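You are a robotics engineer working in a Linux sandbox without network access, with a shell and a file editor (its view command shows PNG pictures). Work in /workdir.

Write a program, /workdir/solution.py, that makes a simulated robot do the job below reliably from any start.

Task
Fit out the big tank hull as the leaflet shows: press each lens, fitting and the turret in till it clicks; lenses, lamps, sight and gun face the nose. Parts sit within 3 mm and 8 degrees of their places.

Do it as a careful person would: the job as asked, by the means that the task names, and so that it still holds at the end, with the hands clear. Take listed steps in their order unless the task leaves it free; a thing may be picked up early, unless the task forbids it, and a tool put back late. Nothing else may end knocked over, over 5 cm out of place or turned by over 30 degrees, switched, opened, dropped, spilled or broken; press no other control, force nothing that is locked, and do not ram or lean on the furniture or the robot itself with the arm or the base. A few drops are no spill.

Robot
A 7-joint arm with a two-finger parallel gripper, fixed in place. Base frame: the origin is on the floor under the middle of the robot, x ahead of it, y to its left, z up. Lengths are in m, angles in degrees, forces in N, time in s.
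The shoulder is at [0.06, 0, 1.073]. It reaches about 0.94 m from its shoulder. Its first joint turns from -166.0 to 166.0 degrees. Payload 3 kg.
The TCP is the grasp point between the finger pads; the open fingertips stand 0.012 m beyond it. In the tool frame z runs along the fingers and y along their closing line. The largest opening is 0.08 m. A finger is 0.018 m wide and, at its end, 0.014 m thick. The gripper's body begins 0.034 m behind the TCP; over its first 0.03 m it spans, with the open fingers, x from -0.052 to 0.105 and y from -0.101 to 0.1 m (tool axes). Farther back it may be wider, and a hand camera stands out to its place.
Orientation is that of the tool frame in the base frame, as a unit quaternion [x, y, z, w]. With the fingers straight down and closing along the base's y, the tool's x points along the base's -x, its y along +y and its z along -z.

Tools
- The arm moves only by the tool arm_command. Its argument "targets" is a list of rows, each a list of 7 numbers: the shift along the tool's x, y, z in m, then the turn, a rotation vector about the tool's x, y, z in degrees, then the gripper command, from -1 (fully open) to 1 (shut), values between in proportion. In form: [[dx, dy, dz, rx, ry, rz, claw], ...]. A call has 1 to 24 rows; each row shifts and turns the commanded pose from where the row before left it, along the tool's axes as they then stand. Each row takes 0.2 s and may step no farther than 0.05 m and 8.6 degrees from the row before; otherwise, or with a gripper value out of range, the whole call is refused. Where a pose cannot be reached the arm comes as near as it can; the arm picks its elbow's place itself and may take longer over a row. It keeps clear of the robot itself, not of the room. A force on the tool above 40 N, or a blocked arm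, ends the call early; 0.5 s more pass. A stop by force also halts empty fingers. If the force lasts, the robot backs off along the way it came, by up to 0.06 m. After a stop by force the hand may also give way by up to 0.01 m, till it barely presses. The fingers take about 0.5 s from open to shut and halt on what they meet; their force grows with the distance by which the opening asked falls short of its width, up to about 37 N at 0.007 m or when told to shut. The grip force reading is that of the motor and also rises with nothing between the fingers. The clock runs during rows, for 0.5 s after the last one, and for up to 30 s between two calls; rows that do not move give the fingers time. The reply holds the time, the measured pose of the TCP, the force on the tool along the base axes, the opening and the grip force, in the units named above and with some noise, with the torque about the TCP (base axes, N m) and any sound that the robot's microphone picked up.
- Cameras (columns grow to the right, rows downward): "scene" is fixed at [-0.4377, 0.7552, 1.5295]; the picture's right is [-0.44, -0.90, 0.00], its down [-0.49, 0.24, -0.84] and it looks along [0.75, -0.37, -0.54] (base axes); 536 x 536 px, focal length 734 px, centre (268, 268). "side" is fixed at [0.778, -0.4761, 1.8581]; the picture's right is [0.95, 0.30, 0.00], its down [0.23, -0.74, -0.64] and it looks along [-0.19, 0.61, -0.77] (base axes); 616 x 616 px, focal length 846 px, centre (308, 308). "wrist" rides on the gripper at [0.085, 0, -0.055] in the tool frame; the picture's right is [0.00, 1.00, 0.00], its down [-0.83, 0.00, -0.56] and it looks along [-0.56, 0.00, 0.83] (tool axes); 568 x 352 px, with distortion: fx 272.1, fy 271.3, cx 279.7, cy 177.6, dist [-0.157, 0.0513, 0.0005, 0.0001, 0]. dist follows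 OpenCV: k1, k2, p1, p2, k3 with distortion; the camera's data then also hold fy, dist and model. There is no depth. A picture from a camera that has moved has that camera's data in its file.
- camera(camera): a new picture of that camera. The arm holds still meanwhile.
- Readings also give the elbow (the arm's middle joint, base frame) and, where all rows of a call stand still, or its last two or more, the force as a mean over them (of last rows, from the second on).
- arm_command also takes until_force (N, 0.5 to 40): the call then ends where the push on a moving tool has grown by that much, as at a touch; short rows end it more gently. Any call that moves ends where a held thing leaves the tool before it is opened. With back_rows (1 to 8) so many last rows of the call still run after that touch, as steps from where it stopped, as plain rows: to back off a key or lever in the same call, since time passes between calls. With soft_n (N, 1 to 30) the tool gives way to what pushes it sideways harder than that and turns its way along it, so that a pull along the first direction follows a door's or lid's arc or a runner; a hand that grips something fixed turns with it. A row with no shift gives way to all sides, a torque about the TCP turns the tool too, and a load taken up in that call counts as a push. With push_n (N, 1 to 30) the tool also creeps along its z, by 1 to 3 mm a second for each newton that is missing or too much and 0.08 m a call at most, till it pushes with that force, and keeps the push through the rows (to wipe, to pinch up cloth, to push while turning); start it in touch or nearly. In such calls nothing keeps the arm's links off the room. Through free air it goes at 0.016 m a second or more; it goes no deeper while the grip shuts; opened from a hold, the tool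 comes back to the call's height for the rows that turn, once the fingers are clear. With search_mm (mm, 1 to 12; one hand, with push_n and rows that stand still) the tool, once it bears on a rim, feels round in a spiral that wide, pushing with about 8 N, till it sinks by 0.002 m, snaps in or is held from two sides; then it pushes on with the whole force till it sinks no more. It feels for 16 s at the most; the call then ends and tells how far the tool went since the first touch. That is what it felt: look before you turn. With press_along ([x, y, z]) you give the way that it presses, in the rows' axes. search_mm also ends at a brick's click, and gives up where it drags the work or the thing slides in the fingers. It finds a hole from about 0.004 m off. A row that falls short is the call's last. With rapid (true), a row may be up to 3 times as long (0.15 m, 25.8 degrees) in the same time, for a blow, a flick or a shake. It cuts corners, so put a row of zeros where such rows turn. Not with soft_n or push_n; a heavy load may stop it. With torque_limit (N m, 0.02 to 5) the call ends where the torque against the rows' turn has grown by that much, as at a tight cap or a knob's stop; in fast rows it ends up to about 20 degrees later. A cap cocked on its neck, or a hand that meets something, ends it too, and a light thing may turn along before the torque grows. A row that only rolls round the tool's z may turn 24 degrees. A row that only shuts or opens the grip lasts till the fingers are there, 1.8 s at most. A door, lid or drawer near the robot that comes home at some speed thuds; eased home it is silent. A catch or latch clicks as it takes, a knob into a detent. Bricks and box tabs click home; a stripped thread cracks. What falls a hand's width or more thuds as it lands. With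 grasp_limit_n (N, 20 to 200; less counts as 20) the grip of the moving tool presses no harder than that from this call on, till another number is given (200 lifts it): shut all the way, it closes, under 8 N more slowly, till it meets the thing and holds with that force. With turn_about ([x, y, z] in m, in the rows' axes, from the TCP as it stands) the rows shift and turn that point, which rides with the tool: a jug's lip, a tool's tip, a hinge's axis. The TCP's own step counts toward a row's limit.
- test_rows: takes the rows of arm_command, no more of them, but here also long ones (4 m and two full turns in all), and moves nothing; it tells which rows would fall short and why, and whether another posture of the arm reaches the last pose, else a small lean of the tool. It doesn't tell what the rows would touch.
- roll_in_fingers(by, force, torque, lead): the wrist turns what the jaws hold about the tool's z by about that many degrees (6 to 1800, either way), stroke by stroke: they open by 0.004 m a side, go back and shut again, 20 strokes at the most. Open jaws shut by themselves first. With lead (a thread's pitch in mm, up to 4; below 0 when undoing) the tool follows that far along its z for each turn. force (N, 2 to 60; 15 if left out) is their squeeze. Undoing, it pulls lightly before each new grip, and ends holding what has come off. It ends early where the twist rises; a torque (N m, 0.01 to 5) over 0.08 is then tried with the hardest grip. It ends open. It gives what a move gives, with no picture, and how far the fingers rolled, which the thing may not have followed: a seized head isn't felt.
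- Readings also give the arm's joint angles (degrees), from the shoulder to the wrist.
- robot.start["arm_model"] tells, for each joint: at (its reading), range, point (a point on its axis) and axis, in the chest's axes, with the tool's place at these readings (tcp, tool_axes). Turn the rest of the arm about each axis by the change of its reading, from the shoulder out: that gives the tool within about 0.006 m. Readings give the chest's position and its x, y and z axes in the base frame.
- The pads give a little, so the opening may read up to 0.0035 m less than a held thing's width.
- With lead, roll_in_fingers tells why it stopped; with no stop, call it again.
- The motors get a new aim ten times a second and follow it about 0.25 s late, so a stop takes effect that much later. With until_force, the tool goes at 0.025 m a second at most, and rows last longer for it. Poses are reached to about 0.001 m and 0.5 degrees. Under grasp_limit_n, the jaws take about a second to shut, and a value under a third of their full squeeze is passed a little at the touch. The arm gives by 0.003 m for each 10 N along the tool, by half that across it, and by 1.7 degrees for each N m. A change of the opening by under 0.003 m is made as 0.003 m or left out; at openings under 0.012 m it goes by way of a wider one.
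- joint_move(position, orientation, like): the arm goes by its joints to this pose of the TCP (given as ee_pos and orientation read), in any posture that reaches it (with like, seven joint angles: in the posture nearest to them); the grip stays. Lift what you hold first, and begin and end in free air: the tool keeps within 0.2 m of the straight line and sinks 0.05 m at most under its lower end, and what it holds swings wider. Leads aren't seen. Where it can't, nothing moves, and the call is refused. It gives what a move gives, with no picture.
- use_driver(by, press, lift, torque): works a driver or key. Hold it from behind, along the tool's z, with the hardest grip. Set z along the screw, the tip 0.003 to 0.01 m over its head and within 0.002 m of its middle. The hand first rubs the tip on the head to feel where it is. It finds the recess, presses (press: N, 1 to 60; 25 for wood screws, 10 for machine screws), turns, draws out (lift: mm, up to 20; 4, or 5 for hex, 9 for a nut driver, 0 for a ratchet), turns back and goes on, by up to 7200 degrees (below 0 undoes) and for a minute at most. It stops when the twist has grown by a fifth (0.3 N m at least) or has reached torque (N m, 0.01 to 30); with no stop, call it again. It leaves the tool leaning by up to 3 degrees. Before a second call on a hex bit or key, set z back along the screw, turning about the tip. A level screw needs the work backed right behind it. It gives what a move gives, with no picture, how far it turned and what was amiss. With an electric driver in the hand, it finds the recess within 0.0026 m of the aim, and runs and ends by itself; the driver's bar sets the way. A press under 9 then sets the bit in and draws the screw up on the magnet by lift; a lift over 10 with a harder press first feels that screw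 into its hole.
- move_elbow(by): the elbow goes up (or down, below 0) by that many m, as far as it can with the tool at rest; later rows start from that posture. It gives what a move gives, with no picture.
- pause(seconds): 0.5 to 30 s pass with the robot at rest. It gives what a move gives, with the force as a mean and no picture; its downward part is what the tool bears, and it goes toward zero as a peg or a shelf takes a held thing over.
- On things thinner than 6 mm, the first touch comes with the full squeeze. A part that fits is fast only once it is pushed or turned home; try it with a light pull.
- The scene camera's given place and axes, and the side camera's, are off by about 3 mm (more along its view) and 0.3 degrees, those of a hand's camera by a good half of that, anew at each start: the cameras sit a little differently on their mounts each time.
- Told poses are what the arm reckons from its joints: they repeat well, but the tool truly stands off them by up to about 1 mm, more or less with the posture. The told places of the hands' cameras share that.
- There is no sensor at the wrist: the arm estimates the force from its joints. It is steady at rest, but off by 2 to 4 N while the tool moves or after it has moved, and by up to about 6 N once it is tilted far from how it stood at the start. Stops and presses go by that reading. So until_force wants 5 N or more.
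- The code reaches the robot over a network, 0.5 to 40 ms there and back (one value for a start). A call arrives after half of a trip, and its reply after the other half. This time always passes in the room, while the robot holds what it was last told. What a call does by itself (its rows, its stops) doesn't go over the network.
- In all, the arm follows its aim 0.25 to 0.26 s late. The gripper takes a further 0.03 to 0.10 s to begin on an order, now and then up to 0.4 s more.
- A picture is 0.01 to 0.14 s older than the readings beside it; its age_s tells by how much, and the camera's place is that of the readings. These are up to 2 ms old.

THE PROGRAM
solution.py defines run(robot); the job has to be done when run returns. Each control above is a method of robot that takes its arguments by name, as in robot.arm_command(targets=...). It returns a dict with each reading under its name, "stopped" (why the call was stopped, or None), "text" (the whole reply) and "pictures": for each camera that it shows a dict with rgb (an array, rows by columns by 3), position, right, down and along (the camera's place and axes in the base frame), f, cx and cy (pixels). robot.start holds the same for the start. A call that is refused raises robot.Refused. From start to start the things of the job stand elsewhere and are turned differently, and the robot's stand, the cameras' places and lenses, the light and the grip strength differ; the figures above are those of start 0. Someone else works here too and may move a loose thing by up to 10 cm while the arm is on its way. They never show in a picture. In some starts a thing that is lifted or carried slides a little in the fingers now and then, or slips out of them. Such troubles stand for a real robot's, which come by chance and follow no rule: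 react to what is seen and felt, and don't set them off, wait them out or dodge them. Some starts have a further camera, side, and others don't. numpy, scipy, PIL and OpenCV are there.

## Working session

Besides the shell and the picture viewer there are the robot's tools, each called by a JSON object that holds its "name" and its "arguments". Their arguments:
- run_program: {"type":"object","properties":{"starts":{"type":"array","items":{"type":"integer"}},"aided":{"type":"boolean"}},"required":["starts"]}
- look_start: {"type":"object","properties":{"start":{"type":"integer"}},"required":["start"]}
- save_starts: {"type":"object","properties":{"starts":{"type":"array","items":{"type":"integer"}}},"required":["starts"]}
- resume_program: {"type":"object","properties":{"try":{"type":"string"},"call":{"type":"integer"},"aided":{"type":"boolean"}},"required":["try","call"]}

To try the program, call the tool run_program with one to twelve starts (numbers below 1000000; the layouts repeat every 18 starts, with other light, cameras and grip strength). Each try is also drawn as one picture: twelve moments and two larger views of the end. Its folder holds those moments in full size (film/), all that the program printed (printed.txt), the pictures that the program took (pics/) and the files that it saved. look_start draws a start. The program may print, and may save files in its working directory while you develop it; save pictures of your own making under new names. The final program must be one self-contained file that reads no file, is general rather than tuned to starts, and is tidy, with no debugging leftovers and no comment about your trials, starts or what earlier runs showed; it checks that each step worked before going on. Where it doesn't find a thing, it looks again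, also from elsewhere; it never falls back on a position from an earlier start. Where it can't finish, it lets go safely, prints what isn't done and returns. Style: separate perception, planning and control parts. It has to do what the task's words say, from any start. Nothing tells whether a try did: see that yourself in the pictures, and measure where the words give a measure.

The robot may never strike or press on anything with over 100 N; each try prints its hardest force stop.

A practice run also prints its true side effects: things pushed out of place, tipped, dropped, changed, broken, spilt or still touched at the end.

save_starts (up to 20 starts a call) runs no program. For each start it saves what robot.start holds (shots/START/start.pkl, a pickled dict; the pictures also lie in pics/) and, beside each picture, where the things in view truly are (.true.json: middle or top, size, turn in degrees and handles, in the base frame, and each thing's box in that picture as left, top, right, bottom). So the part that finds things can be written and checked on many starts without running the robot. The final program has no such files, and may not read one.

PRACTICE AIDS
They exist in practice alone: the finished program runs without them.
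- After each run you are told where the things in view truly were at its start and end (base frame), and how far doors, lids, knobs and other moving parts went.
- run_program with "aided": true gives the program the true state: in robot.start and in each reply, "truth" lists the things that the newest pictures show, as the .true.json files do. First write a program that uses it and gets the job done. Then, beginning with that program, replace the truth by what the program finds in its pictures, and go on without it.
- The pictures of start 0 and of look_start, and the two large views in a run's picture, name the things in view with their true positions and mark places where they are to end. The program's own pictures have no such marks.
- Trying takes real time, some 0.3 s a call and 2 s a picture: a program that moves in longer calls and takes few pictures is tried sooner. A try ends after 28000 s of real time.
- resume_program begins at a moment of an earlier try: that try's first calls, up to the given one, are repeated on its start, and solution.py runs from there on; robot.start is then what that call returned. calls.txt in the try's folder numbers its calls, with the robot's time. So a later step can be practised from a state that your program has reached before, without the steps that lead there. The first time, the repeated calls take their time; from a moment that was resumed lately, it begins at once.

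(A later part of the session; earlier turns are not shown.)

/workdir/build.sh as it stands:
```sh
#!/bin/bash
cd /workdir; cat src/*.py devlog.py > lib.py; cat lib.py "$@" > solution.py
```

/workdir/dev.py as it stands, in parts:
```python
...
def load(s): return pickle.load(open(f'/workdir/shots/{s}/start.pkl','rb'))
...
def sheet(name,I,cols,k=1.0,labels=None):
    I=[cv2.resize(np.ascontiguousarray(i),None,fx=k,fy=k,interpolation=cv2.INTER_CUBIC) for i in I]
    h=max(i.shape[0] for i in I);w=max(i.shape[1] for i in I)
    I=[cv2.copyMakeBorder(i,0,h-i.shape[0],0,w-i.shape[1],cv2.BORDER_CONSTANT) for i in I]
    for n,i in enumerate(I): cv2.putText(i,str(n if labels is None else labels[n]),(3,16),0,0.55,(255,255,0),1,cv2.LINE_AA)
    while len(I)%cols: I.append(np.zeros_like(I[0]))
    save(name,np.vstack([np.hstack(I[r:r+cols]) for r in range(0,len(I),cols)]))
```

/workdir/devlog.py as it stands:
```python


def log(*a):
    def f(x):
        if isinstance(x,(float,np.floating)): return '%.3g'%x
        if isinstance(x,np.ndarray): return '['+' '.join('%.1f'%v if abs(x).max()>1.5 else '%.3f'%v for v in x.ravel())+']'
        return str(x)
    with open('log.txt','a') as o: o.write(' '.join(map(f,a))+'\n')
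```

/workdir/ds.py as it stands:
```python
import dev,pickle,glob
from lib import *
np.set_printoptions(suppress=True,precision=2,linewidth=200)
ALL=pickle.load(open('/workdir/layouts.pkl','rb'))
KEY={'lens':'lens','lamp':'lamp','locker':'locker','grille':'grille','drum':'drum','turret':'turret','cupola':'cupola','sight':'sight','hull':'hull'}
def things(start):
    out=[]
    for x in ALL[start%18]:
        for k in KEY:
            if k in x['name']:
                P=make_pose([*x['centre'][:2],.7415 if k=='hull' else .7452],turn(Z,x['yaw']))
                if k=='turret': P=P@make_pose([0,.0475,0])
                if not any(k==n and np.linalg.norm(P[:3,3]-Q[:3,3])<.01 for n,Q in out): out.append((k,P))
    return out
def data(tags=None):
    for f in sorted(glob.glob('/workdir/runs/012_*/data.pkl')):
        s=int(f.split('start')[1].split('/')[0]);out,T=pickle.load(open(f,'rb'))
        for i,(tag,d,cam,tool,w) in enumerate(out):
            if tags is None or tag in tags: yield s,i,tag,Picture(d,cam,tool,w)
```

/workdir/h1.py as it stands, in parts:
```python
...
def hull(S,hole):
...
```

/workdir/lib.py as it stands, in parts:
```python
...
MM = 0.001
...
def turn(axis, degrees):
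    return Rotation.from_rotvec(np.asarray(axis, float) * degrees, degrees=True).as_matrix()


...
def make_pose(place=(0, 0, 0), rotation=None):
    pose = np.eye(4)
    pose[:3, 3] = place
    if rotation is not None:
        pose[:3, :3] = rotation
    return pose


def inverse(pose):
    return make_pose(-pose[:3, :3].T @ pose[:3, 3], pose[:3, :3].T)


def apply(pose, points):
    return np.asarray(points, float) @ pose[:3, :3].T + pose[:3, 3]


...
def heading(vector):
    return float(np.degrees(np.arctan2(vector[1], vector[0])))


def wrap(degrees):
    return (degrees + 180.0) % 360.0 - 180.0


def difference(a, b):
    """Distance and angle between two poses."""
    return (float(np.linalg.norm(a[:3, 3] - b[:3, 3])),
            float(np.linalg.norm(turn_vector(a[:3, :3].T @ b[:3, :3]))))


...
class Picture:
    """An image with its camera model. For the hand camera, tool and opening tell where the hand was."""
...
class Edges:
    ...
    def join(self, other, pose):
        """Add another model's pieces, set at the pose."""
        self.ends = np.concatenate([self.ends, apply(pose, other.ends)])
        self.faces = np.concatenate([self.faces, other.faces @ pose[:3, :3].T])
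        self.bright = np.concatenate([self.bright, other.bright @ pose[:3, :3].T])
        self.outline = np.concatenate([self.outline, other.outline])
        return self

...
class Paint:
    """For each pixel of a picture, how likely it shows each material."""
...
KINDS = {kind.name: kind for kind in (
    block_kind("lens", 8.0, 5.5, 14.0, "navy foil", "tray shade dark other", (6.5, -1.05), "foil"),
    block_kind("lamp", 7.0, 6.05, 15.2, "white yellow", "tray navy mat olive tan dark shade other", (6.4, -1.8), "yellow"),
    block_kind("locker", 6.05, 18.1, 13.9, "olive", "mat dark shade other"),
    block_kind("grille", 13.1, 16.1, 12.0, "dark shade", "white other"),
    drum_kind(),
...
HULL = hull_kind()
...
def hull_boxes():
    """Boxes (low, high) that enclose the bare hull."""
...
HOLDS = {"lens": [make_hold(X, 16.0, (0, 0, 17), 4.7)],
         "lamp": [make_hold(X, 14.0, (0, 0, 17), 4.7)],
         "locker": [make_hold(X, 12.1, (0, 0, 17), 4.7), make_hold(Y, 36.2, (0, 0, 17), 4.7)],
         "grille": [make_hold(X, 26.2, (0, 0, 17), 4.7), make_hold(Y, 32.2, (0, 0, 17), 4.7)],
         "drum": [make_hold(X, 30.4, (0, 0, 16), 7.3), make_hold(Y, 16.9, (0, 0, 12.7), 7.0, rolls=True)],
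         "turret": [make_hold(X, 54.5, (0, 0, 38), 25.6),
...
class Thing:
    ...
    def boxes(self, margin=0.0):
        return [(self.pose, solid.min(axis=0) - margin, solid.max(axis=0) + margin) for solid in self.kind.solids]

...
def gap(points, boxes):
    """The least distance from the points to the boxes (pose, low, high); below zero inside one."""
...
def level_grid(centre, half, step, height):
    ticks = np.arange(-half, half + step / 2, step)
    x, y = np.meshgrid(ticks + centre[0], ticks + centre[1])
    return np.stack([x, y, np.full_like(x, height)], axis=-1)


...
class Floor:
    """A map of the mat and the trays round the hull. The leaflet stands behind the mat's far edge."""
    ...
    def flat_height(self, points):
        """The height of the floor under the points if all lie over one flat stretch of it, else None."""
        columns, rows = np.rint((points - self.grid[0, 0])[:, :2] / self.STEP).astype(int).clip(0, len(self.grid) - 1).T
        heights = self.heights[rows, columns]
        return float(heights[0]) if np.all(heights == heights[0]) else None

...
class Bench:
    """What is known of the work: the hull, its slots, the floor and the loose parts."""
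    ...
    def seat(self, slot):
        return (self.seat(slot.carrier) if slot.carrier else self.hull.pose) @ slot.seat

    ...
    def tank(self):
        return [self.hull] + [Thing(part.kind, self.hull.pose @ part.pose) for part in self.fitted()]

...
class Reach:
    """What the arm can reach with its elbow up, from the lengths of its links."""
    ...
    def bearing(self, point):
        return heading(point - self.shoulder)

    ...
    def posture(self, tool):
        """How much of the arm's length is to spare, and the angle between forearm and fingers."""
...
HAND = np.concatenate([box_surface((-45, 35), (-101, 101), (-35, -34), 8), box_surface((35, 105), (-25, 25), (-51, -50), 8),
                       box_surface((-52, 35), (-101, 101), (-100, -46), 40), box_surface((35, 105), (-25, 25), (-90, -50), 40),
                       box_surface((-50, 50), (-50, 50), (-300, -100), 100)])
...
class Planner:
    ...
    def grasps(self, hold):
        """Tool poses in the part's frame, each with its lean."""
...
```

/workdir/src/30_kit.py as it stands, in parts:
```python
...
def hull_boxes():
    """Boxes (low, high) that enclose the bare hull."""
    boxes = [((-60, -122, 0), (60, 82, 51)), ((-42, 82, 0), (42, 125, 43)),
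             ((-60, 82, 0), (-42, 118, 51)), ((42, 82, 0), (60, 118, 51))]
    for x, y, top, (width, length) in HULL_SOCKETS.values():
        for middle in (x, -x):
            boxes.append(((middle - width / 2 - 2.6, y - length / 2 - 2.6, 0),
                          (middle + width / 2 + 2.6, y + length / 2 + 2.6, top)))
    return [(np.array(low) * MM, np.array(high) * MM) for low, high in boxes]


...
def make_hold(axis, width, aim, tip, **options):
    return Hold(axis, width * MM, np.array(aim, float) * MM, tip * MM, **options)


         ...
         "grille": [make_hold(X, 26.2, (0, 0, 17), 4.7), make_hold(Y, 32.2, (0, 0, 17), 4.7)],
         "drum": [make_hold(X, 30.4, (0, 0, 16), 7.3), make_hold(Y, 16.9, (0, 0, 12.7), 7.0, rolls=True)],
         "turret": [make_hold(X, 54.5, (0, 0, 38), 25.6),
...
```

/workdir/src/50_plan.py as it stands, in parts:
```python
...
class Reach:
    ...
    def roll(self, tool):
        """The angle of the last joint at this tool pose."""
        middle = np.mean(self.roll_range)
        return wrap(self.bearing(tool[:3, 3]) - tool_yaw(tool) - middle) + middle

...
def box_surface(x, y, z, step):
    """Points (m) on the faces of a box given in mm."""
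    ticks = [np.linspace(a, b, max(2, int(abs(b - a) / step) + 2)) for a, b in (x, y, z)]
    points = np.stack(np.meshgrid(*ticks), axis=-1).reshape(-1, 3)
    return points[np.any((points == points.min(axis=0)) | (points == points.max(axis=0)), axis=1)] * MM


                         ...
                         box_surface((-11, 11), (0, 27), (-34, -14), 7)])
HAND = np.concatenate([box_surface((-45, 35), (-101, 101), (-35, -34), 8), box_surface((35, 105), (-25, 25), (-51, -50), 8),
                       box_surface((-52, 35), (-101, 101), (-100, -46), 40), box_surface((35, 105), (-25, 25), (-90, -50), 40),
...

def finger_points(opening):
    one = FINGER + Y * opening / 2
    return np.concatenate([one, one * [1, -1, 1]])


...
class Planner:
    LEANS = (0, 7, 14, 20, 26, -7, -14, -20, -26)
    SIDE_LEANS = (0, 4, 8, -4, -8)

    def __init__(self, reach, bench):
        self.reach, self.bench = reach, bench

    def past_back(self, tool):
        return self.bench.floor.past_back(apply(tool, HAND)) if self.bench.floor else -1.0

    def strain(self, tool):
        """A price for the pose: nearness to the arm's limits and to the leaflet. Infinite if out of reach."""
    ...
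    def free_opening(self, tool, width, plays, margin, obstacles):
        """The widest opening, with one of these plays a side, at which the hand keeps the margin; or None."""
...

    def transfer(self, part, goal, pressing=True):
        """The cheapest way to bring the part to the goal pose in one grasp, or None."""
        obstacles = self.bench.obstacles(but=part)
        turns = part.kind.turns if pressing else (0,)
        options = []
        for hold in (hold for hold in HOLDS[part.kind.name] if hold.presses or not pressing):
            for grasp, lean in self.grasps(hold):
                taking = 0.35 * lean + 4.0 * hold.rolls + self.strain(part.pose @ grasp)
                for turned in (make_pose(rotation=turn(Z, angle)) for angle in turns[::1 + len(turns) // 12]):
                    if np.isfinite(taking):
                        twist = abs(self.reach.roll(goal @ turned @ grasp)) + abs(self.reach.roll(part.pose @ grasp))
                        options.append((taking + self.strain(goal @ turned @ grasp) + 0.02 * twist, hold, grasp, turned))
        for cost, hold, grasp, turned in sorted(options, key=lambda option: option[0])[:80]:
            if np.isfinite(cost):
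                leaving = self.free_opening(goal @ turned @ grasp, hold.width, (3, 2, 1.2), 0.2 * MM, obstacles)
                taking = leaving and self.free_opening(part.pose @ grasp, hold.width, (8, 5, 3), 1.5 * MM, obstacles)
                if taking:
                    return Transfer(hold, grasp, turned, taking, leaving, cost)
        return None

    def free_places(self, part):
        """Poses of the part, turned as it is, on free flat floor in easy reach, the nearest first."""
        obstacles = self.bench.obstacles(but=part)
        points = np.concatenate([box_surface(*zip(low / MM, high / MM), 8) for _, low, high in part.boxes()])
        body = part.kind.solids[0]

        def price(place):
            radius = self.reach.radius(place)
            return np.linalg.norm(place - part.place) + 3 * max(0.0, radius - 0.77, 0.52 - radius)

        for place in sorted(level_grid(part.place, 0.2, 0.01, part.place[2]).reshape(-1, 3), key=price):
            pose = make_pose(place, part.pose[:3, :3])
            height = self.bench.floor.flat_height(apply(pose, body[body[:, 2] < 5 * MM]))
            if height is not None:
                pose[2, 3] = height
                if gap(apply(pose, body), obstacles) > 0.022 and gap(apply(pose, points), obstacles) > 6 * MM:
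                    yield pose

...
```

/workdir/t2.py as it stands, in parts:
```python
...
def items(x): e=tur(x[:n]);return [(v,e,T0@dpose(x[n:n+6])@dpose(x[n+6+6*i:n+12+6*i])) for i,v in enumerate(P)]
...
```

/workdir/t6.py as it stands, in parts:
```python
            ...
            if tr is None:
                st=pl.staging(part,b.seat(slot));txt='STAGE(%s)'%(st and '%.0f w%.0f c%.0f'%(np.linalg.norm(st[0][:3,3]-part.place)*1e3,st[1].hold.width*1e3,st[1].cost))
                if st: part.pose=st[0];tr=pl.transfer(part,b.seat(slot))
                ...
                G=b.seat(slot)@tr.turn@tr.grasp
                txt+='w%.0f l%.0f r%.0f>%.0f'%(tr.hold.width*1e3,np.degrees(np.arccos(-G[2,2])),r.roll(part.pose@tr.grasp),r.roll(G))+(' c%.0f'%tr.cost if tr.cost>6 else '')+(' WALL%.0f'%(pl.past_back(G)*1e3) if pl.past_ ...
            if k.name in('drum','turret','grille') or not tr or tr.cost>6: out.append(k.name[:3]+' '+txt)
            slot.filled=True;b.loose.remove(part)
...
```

View /workdir/v/hand.png

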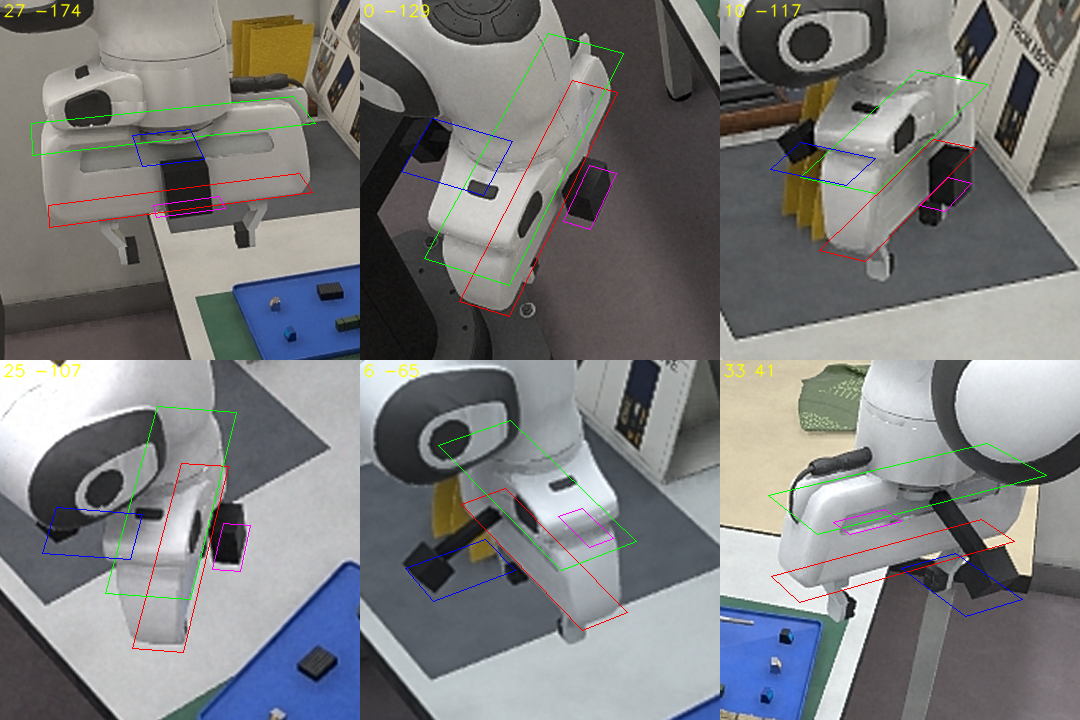

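```bash
cd /workdir && python3 - <<'EOF'
import re
p='src/50_plan.py';s=open(p).read()
a=s.index('HAND = np.concatenate(');b=s.index('def finger_points')
s=s[:a]+'''HAND = np.concatenate([box_surface((-21, 21), (-101, 101), (-35, -34), 7), box_surface((-32, 32), (-101, 101), (-100, -55), 30),
                       box_surface((-52, -28), (-20, 20), (-90, -45), 12), box_surface((72, 105), (-17, 17), (-90, -50), 12),
                       box_surface((80, 96), (-17, 17), (-46, -45), 8), box_surface((-50, 50), (-50, 50), (-300, -100), 100)])


'''+s[b:]
s=s.replace("SIDE_LEANS = (0, 4, 8, -4, -8)","SIDE_LEANS = (0, 4, 8, 12, 16, -4, -8, -12, -16)")
a=s.index('    def free_places');
s=s[:a]+'''    def free_places(self, part, twist):
        """Poses of the part, turned by the twist, on free flat floor in easy reach, the nearest first."""
        obstacles = self.bench.obstacles(but=part)
        points = np.concatenate([box_surface(*zip(low / MM, high / MM), 8) for _, low, high in part.boxes()])
        body = part.kind.solids[0]

        def price(place):
            radius = self.reach.radius(place)
            return np.linalg.norm(place - part.place) + 3 * max(0.0, radius - 0.77, 0.52 - radius)

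        for place in sorted(level_grid(part.place, 0.24, 0.02, part.place[2]).reshape(-1, 3), key=price):
            pose = make_pose(place, turn(Z, twist) @ part.pose[:3, :3])
            height = self.bench.floor.flat_height(apply(pose, body[body[:, 2] < 5 * MM]))
            if height is not None:
                pose[2, 3] = height
                if gap(apply(pose, body), obstacles) > 0.022 and gap(apply(pose, points), obstacles) > 6 * MM:
                    yield pose

    def staging(self, part, goal):
        """A place to set the part down, from which it can be brought to the goal, and the way there; or None."""
        plans = []
        for twist in (0, 45, -45):
            for pose in itertools.islice(self.free_places(part, twist), 0, 24, 2):
                second = self.transfer(part, goal, start=pose)
                first = second and self.transfer(part, pose, pressing=False)
                if first:
                    plans.append((first.cost + second.cost + 0.05 * abs(twist), pose, first))
                    break
        return min(plans, key=lambda plan: plan[0])[1:] if plans else None
'''
s=s.replace('''    def transfer(self, part, goal, pressing=True):
        """The cheapest way to bring the part to the goal pose in one grasp, or None."""
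        obstacles = self.bench.obstacles(but=part)
''','''    def transfer(self, part, goal, pressing=True, start=None):
        """The cheapest way to bring the part, from where it is or from start, to the goal in one grasp; or None."""
        start = part.pose if start is None else start
        obstacles = self.bench.obstacles(but=part)
''')
s=s.replace("self.strain(part.pose @ grasp)","self.strain(start @ grasp)").replace("self.reach.roll(part.pose @ grasp)","self.reach.roll(start @ grasp)").replace("self.free_opening(part.pose @ grasp","self.free_opening(start @ grasp")
open(p,'w').write(s)
p='src/30_kit.py';s=open(p).read()
s=s.replace("boxes = [((-60, -122, 0), (60, 82, 51)),","boxes = [((-60, -122, 0), (60, -110, 40)), ((-60, -110, 0), (60, 82, 51)),")
open(p,'w').write(s)
s=open('t6.py').read().replace("np.arccos(-G[2,2])","np.arccos(min(1,-G[2,2]))").replace("if k.name in('drum','turret','grille') or","if k.name in('drum','turret') or txt[:1]=='S' or").replace("'%.0f w%.0f c%.0f'%(","'%.0f t%.0f w%.0f c%.0f'%(").replace("*1e3,st[1].hold.width","*1e3,difference(st[0],part.pose)[1],st[1].hold.width")
open('t6.py','w').write(s)
EOF
./build.sh; python3 t6.py
```

```text
18 2 0s dru w30 l7 r-18>-17 | dru w17 l0 r-70>77 c7 | tur w54 l14 r-31>-18 c9
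19 2 0s len w16 l0 r-32>-195 c9 | lam w14 l0 r-52>-196 c9 | dru w30 l0 r-23>-19 | dru w17 l16 r-94>76 c13 | tur w54 l14 r-36>-194 c13 | sig w14 l0 r-41>-194 c9
20 2 0s dru w30 l14 r-30>-26 c6 | dru w17 l8 r83>67 c10 | tur w54 l26 r-42>-29 c21
21 2 0s dru w30 l0 r-35>-20 | dru w17 l0 r84>74 c8 | tur w54 l14 r-48>-21 c8
22 2 2s len w16 l0 r-34>-189 c7 | lam w14 l0 r-53>-190 c8 | gri w32 l7 r-127>80 c7 | dru STAGE(None) | dru w17 l0 r-87>84 c7 | tur STAGE(120 t0 w6 c13)w54 l0 r-36>-187 c7 | sig w14 l0 r-42>-188 c7
23 2 0s dru w30 l26 r-21>-26 c19 | dru w17 l16 r-111>67 c17 WALL2 | tur STAGE(113 t0 w6 c11)w54 l0 r-32>-28
24 2 0s dru w30 l7 r-24>-28 | dru w17 l16 r80>65 c13 | tur w54 l14 r-37>-31 c6
25 2 2s dru STAGE(None) | dru w17 l16 r74>86 c24 WALL16 | tur STAGE(122 t0 w6 c12)w54 l0 r-31>-6
26 2 0s dru w30 l0 r-9>-5 | dru w17 l0 r-72>-92 c7 | tur w54 l0 r-23>-4
27 2 0s len w16 l14 r-23>-35 c6 | dru w30 l26 r-17>-28 c20 | dru w17 l12 r81>65 c11 | tur STAGE(113 t0 w6 c8)w54 l0 r-28>-30
28 2 1s len STAGE(0 t45 w16 c1)w16 l0 r-168>-32 | len w16 l0 r-191>-28 c8 | lam STAGE(0 t45 w14 c3)w14 l0 r82>-32 | dru w30 l20 r-25>-39 c9 | dru w17 l16 r-101>54 c19 | tur STAGE(82 t45 w6 c6)w54 l0 r-173>-32 | sig STAGE(20 t45 w14 c1)w14 l0 r-175>-32
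33 2 0s len w16 l0 r-27>-196 c9 | len w16 l0 r-23>-192 c8 | lam STAGE(0 t45 w14 c3)w14 l0 r87>-17 | dru w17 l16 r-110>70 c13 | dru w17 l0 r69>74 c7 | tur w54 l26 r-33>-195 c19 | sig w14 l0 r-37>-196 c9
```

```bash
cd /workdir && cat > t7.py <<'EOF'
from ds import *
import sys
def setup(s):
    r=Reach(dev.load(s));b=Bench();T=things(s);b.hull=Thing(HULL,[P for k,P in T if k=='hull'][0])
    b.floor=Floor([Paint(x[3]) for x in data() if x[0]==s],b.hull,r.bearing(b.hull.place));b.loose=[Thing(KINDS[k],P) for k,P in T if k!='hull']
    return r,b,Planner(r,b)
I=[]
for s,name in ((22,'drum'),(25,'drum'),(33,'drum')):
    r,b,pl=setup(s)
    k=KINDS[name]
    for x in b.slots:
        if x.kind is k: break
        x.filled=True
    b.loose=[p for p in b.loose if any(x.kind is p.kind and not x.filled for x in b.slots)]
    part=sorted([x for x in b.loose if x.kind is k],key=lambda x:-r.radius(x.place))[0]
    print(s,name,'r %.3f'%r.radius(part.place),'in hull',apply(inverse(b.hull.pose),part.place)*1e3,'yaw',wrap(heading(part.pose[:3,0])-heading(b.hull.pose[:3,0])),'radial',wrap(heading(part.pose[:3,0])-r.bearing(part.place)))
    for hold in HOLDS[name]:
      for g,lean in pl.grasps(hold):
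        A=part.pose@g
        if r.posture(A)[0]<-.015: continue
        print('  w%.0f lean%2d'%(hold.width*1e3,lean),'pick spare %.0f bend %.0f roll %.0f'%(r.posture(A)[0]*1e3,r.posture(A)[1],r.roll(A)),'low %.0f'%(1e3*(apply(A,HAND)[:,2].min()-b.floor.level)),min((round(gap(apply(A,HAND),t.boxes())*1e3),t.kind.name) for t in b.loose+b.tank()[1:] if t is not part),'%.0f'%(1e3*gap(apply(A,HAND),[(b.hull.pose,*x) for x in hull_boxes()]))) if s!=33 else 0
    I.append(dev.load(s)['pictures'].get('side',dev.load(s)['pictures']['scene'])['rgb'])
dev.sheet('a',I[:2],2,.9)
EOF
python3 t7.py
```

```text
22 drum r 0.847 in hull [-130.33 -148.51    3.7 ] yaw -169.0 radial -64.30601556526955
  w30 lean14 pick spare -6 bend 68 roll -26 low 45 (4, 'lamp') 2
  w30 lean20 pick spare 8 bend 54 roll -26 low 35 (0, 'lamp') -1
  w30 lean26 pick spare 21 bend 43 roll -26 low 24 (4, 'lamp') -4
  w30 lean14 pick spare -6 bend 68 roll -206 low 53 (4, 'lamp') 2
  w30 lean20 pick spare 8 bend 54 roll -206 low 50 (0, 'lamp') -1
  w30 lean26 pick spare 21 bend 43 roll -206 low 43 (4, 'lamp') -4
  w17 lean12 pick spare -10 bend 70 roll -116 low 39 (27, 'turret') 30
  w17 lean16 pick spare 1 bend 63 roll -116 low 33 (27, 'turret') 30
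  w17 lean12 pick spare -10 bend 70 roll 64 low 39 (11, 'lamp') 15
  w17 lean16 pick spare 1 bend 63 roll 64 low 33 (7, 'lamp') 13
25 drum r 0.867 in hull [206.69 117.     3.7 ] yaw 0.0 radial -71.01866416013982
  w30 lean20 pick spare -9 bend 60 roll -19 low 35 (10, 'turret') 46
  w30 lean26 pick spare 3 bend 48 roll -19 low 24 (7, 'turret') 46
  w30 lean20 pick spare -9 bend 60 roll -199 low 50 (10, 'turret') 46
  w30 lean26 pick spare 3 bend 48 roll -199 low 43 (7, 'turret') 46
33 drum r 0.817 in hull [-137.42 -134.09    3.7 ] yaw 178.0 radial -69.6647291249141
```

View /workdir/v/a.png

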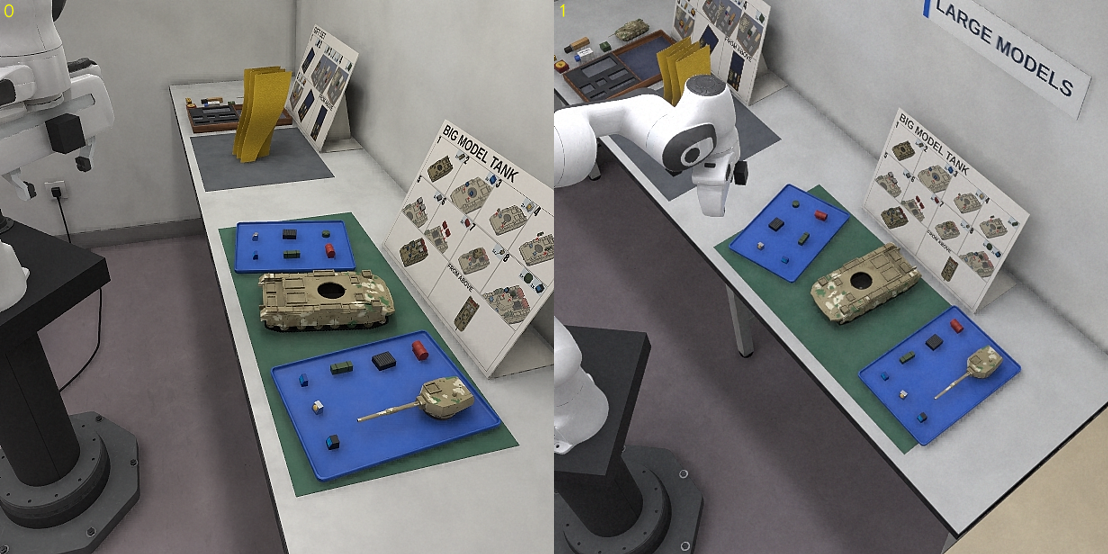

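```bash
cd /workdir && python3 - <<'EOF'
p='src/50_plan.py';s=open(p).read()
s=s.replace("LEANS = (0, 7, 14, 20, 26, -7, -14, -20, -26)","LEANS = (0, 7, 14, 20, 26, 31, -7, -14, -20, -26, -31)")
s=s.replace("SIDE_LEANS = (0, 4, 8, 12, 16, -4, -8, -12, -16)","SIDE_LEANS = (0, 5, 10, 15, 20, 25, -5, -10, -15, -20, -25)")
open(p,'w').write(s)
p='src/30_kit.py';s=open(p).read()
s=s.replace('''make_hold(Y, 16.9, (0, 0, 12.7), 7.0, rolls=True)],''','''make_hold(Y, 16.9, (0, 0, 12.7), 7.0, rolls=True),
                  make_hold(X, 30.4, (0, 0, 18), 12.0, presses=False)],''')
open(p,'w').write(s)
EOF
cat > t6.py <<'EOF'
from ds import *
import time,sys
for s in range(0,58):
    st0=dev.load(s);r=Reach(st0);b=Bench();T=things(s);b.hull=Thing(HULL,[P for k,P in T if k=='hull'][0])
    pics=[x[3] for x in data() if x[0]%18==s%18] or [Picture(p) for n,p in st0['pictures'].items() if n!='wrist']
    b.floor=Floor([Paint(x) for x in pics],b.hull,r.bearing(b.hull.place));b.loose=[Thing(KINDS[k],P) for k,P in T if k!='hull']
    pl=Planner(r,b);out=[];t=time.time()
    for k in dict.fromkeys(x.kind for x in b.slots):
        for part in sorted([x for x in b.loose if x.kind is k],key=lambda x:-r.radius(x.place)):
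            slot=min([x for x in b.slots if x.kind is k and not x.filled],key=lambda x:np.linalg.norm(b.seat(x)[:3,3]-part.place))
            tr=pl.transfer(part,b.seat(slot));txt=''
            if tr is None:
                st=pl.staging(part,b.seat(slot));txt='S(%s)'%(st and '%.0f t%.0f w%.0f c%.0f'%(np.linalg.norm(st[0][:3,3]-part.place)*1e3,difference(st[0],part.pose)[1],st[1].hold.width*1e3,st[1].cost))
                if st: part.pose=st[0];tr=pl.transfer(part,b.seat(slot))
            if tr:
                G=b.seat(slot)@tr.turn@tr.grasp
                txt+='w%.0f l%.0f'%(tr.hold.width*1e3,np.degrees(np.arccos(min(1,-G[2,2]))))+(' c%.0f'%tr.cost if tr.cost>6 else '')+(' WALL%.0f'%(pl.past_back(G)*1e3) if pl.past_back(G)>0 else '')
            if txt[:1]=='S' or not tr or tr.cost>16: out.append(k.name[:3]+' '+txt)
            slot.filled=True;b.loose.remove(part)
    if s<18 or 'None' in str(out): print(s,len(T),np.round(r.shoulder[:2],2),'|'.join(out))
EOF
./build.sh; python3 t6.py
```

```text
0 14 [ 0.06 -0.  ] 
1 14 [ 0.06 -0.  ] 
2 14 [ 0.06 -0.  ] tur w54 l31 c18
3 14 [0.06 0.  ] 
4 14 [0.06 0.  ] dru w17 l20 c25|tur S(120 t0 w6 c13)w54 l0 c7
5 14 [ 0.06 -0.  ] tur S(113 t0 w6 c11)w54 l0
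6 14 [0.06 0.  ] 
7 14 [0.06 0.  ] dru w30 l31 c23|dru w17 l20 c21 WALL7|tur S(122 t0 w6 c12)w54 l0
8 14 [ 0.06 -0.  ] 
9 14 [0.06 0.  ] tur S(113 t0 w6 c8)w54 l0
10 14 [ 0.06 -0.  ] len S(0 t45 w16 c1)w16 l0|lam S(0 t45 w14 c3)w14 l0|dru w17 l20 c18|tur S(82 t45 w6 c6)w54 l0|sig S(20 t45 w14 c1)w14 l0
11 14 [ 0.06 -0.  ] len S(None)|dru S(100 t45 w17 c28)w30 l14 c7|tur S(126 t0 w6 c17)w54 l0
12 14 [0.06 0.  ] dru w17 l20 c17
13 14 [ 0.06 -0.  ] dru w30 l31 c26|tur w54 l26 c30
14 14 [0.06 0.  ] tur w54 l26 c16
15 14 [0.06 0.  ] lam S(0 t45 w14 c3)w14 l0|tur w54 l26 c19
16 14 [0.06 0.  ] dru w17 l20 c35
17 14 [0.06 0.  ] tur w54 l31 c23
29 14 [ 0.06 -0.  ] len S(None)|dru S(113 t45 w17 c28)w30 l14 c7|tur S(126 t0 w6 c17)w54 l0
47 14 [0.06 0.  ] len S(None)|dru S(113 t45 w17 c28)w30 l14 c7|tur S(126 t0 w6 c17)w54 l0
```

```bash
cd /workdir && cat > t7.py <<'EOF'
from ds import *
import sys
def setup(s):
    st0=dev.load(s);r=Reach(st0);b=Bench();T=things(s);b.hull=Thing(HULL,[P for k,P in T if k=='hull'][0])
    pics=[x[3] for x in data() if x[0]%18==s%18] or [Picture(p) for n,p in st0['pictures'].items() if n!='wrist']
    b.floor=Floor([Paint(x) for x in pics],b.hull,r.bearing(b.hull.place));b.loose=[Thing(KINDS[k],P) for k,P in T if k!='hull']
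    return r,b,Planner(r,b)
if __name__=='__main__':
  for s,name in ((11,'lens'),):
    r,b,pl=setup(s)
    k=KINDS[name]
    for part in [x for x in b.loose if x.kind is k]:
      print(s,name,'r %.3f'%r.radius(part.place),'in hull',apply(inverse(b.hull.pose),part.place)*1e3,'yaw',wrap(heading(part.pose[:3,0])-heading(b.hull.pose[:3,0])),'radial',wrap(heading(part.pose[:3,0])-r.bearing(part.place)))
      for hold in HOLDS[name]:
       for g,lean in pl.grasps(hold):
        A=part.pose@g
        if r.posture(A)[0]<-.015 or lean not in (0,14,26): continue
        print('  w%.0f lean%2d'%(hold.width*1e3,lean),'pick spare %.0f bend %.0f roll %.0f'%(r.posture(A)[0]*1e3,r.posture(A)[1],r.roll(A)),'low %.0f'%(1e3*(apply(A,HAND)[:,2].min()-b.floor.level)),min((round(gap(apply(A,HAND),t.boxes())*1e3),t.kind.name) for t in b.loose+b.tank()[1:] if t is not part),'%.0f'%(1e3*gap(apply(A,HAND),[(b.hull.pose,*x) for x in hull_boxes()])))
EOF
python3 t7.py | head -12
```

```text
11 lens r 0.603 in hull [-190.69  -65.98    3.7 ] yaw -1.0 radial -89.39563655560275
  w16 lean 0 pick spare 194 bend 40 roll -1 low 54 (36, 'lamp') 30
  w16 lean14 pick spare 234 bend 18 roll -1 low 43 (37, 'lamp') 30
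  w16 lean26 pick spare 258 bend -1 roll -1 low 21 (37, 'lamp') 30
  w16 lean14 pick spare 144 bend 62 roll -1 low 50 (35, 'lamp') 29
  w16 lean26 pick spare 98 bend 81 roll -1 low 41 (23, 'locker') 29
  w16 lean 0 pick spare 194 bend 40 roll -181 low 54 (36, 'lamp') 30
  w16 lean14 pick spare 144 bend 62 roll -181 low 43 (26, 'locker') 29
  w16 lean26 pick spare 98 bend 81 roll -181 low 21 (8, 'locker') 29
  w16 lean14 pick spare 234 bend 18 roll -181 low 50 (37, 'lamp') 30
  w16 lean26 pick spare 258 bend -1 roll -181 low 41 (37, 'lamp') 30
11 lens r 0.682 in hull [157.51 -92.57   3.7 ] yaw -1.0 radial -58.655431205610995
```

```bash
cd /workdir && python3 t7.py | tail -9; python3 - <<'EOF'
import sys;sys.path.insert(0,'/workdir')
from t7 import *
r,b,pl=setup(11)
for t in b.loose: print(t.kind.name,apply(inverse(b.hull.pose),t.place)*1e3, round(wrap(heading(t.pose[:3,0])-heading(b.hull.pose[:3,0]))))
EOF
```

```text
  w16 lean14 pick spare 152 bend 32 roll -31 low 43 (37, 'lamp') 2
  w16 lean26 pick spare 174 bend 21 roll -31 low 21 (38, 'lamp') 1
  w16 lean14 pick spare 73 bend 71 roll -31 low 50 (27, 'turret') -1
  w16 lean26 pick spare 32 bend 90 roll -31 low 41 (19, 'turret') -3
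  w16 lean 0 pick spare 116 bend 50 roll -211 low 54 (36, 'lamp') 1
  w16 lean14 pick spare 73 bend 71 roll -211 low 43 (27, 'turret') -1
  w16 lean26 pick spare 32 bend 90 roll -211 low 21 (11, 'grille') -3
  w16 lean14 pick spare 152 bend 32 roll -211 low 50 (37, 'lamp') 2
  w16 lean26 pick spare 174 bend 21 roll -211 low 41 (38, 'lamp') 1
lens [-190.69  -65.98    3.7 ] -1
lens [157.51 -92.57   3.7 ] -1
lamp [-265.55  -60.43    3.7 ] -13
lamp [217.71 -87.25   3.7 ] 15
locker [-184.34   13.83    3.7 ] -2
locker [145.99 -23.06   3.7 ] 1
grille [-269.11   19.55    3.7 ] -10
grille [147.3   51.88   3.7 ] 9
drum [-182.86   98.67    3.7 ] 1
drum [142.83 119.86   3.7 ] 0
turret [255.56  96.53   3.7 ] 5
sight [282.83 -84.14   3.7 ] 0
cupola [-262.67  105.01    3.7 ] -5
```

```bash
cd /workdir && cat xlib.py | head -80; ls runs; grep -h -m30 -i -E "press|snap|pop" runs/010_*/printed.txt | cut -c1-170 | head -30
```

```text
import numpy as np, time, pickle
VERB=False
from scipy.spatial.transform import Rotation as Rot
def down(yaw, tilt=0.0):
    """tool pointing down; yaw (deg) is the direction in which the camera looks"""
    return (Rot.from_euler('z',yaw,degrees=True)*Rot.from_euler('y',-tilt,degrees=True)).as_matrix()@np.diag([-1.,1,-1])
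CAM=np.array([0.085,0,-0.055]); ALONG=np.array([-0.5617,0,0.8273])
class Arm:
    def __init__(s,robot):
        s.r=robot; s.claw=-1; s.take(robot.start)
    def take(s,o):
        s.o=o; s.p=np.array(o['ee_pos']); s.R=Rot.from_quat(o['orientation']).as_matrix(); return o
    def rows(s,p,R,step=0.045,turn=8):
        rv=Rot.from_matrix(s.R.T@R).as_rotvec(degrees=True); d=np.array(p)-s.p
        n=max(1,int(np.ceil(max(np.linalg.norm(d)/step,np.linalg.norm(rv)/turn))))
        out=[];Rc=s.R
        for i in range(n):
            out.append([*map(float,Rc.T@d/n),*map(float,rv/n),float(s.claw)]); Rc=Rc@Rot.from_rotvec(rv/n,degrees=True).as_matrix()
        return out
    def go(s,p,R=None,step=0.045,**kw):
        if R is None: R=s.R
        rows=s.rows(p,R,step)
        for i in range(0,len(rows),24):
            o=s.take(s.r.arm_command(targets=rows[i:i+24],**kw))
            if o['stopped']: print('STOP',o['stopped']); break
        if VERB: print("go",np.round(p,4),'err',np.round((s.p-p)*1e3,1),np.round(Rot.from_matrix(s.R.T@R).as_rotvec(degrees=True),2),'q',o['joint angles'],'F',o['contact_force'],list(o['pictures']))
        return o
    def view(s,target,dist,yaw,tilt):
        R=down(yaw,tilt); return np.array(target)-R@(ALONG*dist+CAM),R
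002_start1
003_start12
004_start8
005_start8
006_start3
006_start6
009_start8
010_start8
011_start8
012_start18
012_start19
012_start20
012_start21
012_start22
012_start23
012_start24
012_start25
012_start26
012_start27
012_start28
012_start33
013_start40
```

```bash
cd /workdir && ls runs/010_start8 runs/011_start8; cut -c1-200 runs/011_start8/printed.txt | head -40; grep -n "def \|push" x3.py | head; cat x3.py | sed -n 1,70p | cut -c1-220
```

```text
runs/010_start8:
calls.txt
film
film.png
pics
printed.txt
solution.py

runs/011_start8:
calls.txt
film
film.png
pics
printed.txt
solution.py
dict_keys(['stopped', 'text', 't', 'ee_pos', 'orientation', 'contact_force', 'wrist_torque', 'opening', 'finger_force', 'joint angles', 'elbow', "joints allow a turn about the tool's z of", 'chest pos
   NEW t: 12.9
   NEW ee_pos: [0.4453, 0.3026, 0.8238]
   NEW orientation: [-0.343, 0.939, 0.0, 0.005]
   NEW contact_force: [1.4, -1.4, -1.1]
   NEW wrist_torque: [0.04, 0.24, -0.1]
   NEW opening: 0.0151
   NEW finger_force: 31.8
   NEW joint angles: [56.4, 18.2, -16.5, 139.2, 12.5, 23.3, -10.8]
   NEW elbow: [0.176, 0.132, 1.3491]
   NEW joints allow a turn about the tool's z of: [160.0, -250.0]
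   NEW chest position: [-0.0001, -0.0001, 1.0729]
   NEW chest axes: [[1.0, 0.0, 0.0], [0.0, 1.0, 0.0], [0.0, 0.0, 1.0]]
   KEY stopped None
   KEY text t: 12.9
ee_pos: [0.4453, 0.3026, 0.8238]
orientation: [-0.343, 0.939, 0.0, 0.005]
contact_force: [1.
   KEY t 12.9
   KEY ee_pos [0.4453, 0.3026, 0.8238]
   KEY orientation [-0.343, 0.939, 0.0, 0.005]
   KEY contact_force [1.4, -1.4, -1.1]
   KEY wrist_torque [0.04, 0.24, -0.1]
   KEY opening 0.0151
   KEY finger_force 31.8
   KEY joint angles [56.4, 18.2, -16.5, 139.2, 12.5, 23.3, -10.8]
   KEY elbow [0.176, 0.132, 1.3491]
   KEY joints allow a turn about the tool's z of [160.0, -250.0]
   KEY chest position [-0.0001, -0.0001, 1.0729]
   KEY chest axes [[1.0, 0.0, 0.0], [0.0, 1.0, 0.0], [0.0, 0.0, 1.0]]
   KEY pictures {}
   NEW heard: snap
   KEY heard snap
   NEW stops so far: 1, the hardest at 41 N
   NEW stopped in row 1: the force on the tool passed its limit at 41 N (the readings are from after the stop); the commanded pose is now the measured one
   KEY stops so far 1, the hardest at 41 N
   KEY stopped in row 1 the force on the tool passed its limit at 41 N (the readings are from after the stop); the commanded
823.8/-1 821.9/-1 819.6/-0 818.0/-0 816.6/-0 815.5/-0 814.5/-0 813.4/-0 812.3/-0 811.5/-1 811.1/1 811.1/2 811.1/4 811.1/7 811.0/9 811.0/12 811.0/14 809.5/12 809.5/18 809.5/19 809.4/23 809.4/24 809.3/2
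   NEW heard: pop
809.1/2.2 809.1/-0.3 809.1/-4.4 810.1/-6.3 813.6/-1.1 814.5/-0.8 815.6/-1.0 816.7/-1.4 817.8/-1.0 818.7/-0.9 819.8/-1.0 820.8/-0.8 821.6/-0.9 822.6/-0.9 823.7/-1.1 824.9/-0.9 825.6/-0.7 826.9/-0.4 827
2:def run(robot):
5:    def step(dz,claw=1,**kw):
import re
def run(robot):
    print(robot.start.keys())
    seen=set()
    def step(dz,claw=1,**kw):
        o=robot.arm_command(targets=[[0,0,dz,0,0,0,claw]],**kw)
        for l in o['text'].split('\n'):
            k=re.sub(r'[-\d.]+','#',l)
            if k not in seen: seen.add(k);print('   NEW',l[:200])
        for k in o:
            if k not in seen: seen.add(k);print('   KEY',k,str(o[k])[:100])
        return o
    out=[]
    for k in range(40):
        o=step(.001 if k>3 else .002);out.append('%.1f/%.0f'%(o['ee_pos'][2]*1e3,o['contact_force'][2]))
        if o['contact_force'][2]>36 or o['stopped']: break
    print(' '.join(out));out=[]
    for k in range(30):
        o=step(-.001);out.append('%.1f/%.1f'%(o['ee_pos'][2]*1e3,o['contact_force'][2]))
    print(' '.join(out))
    robot.camera(camera='wrist');robot.camera(camera='scene')
```

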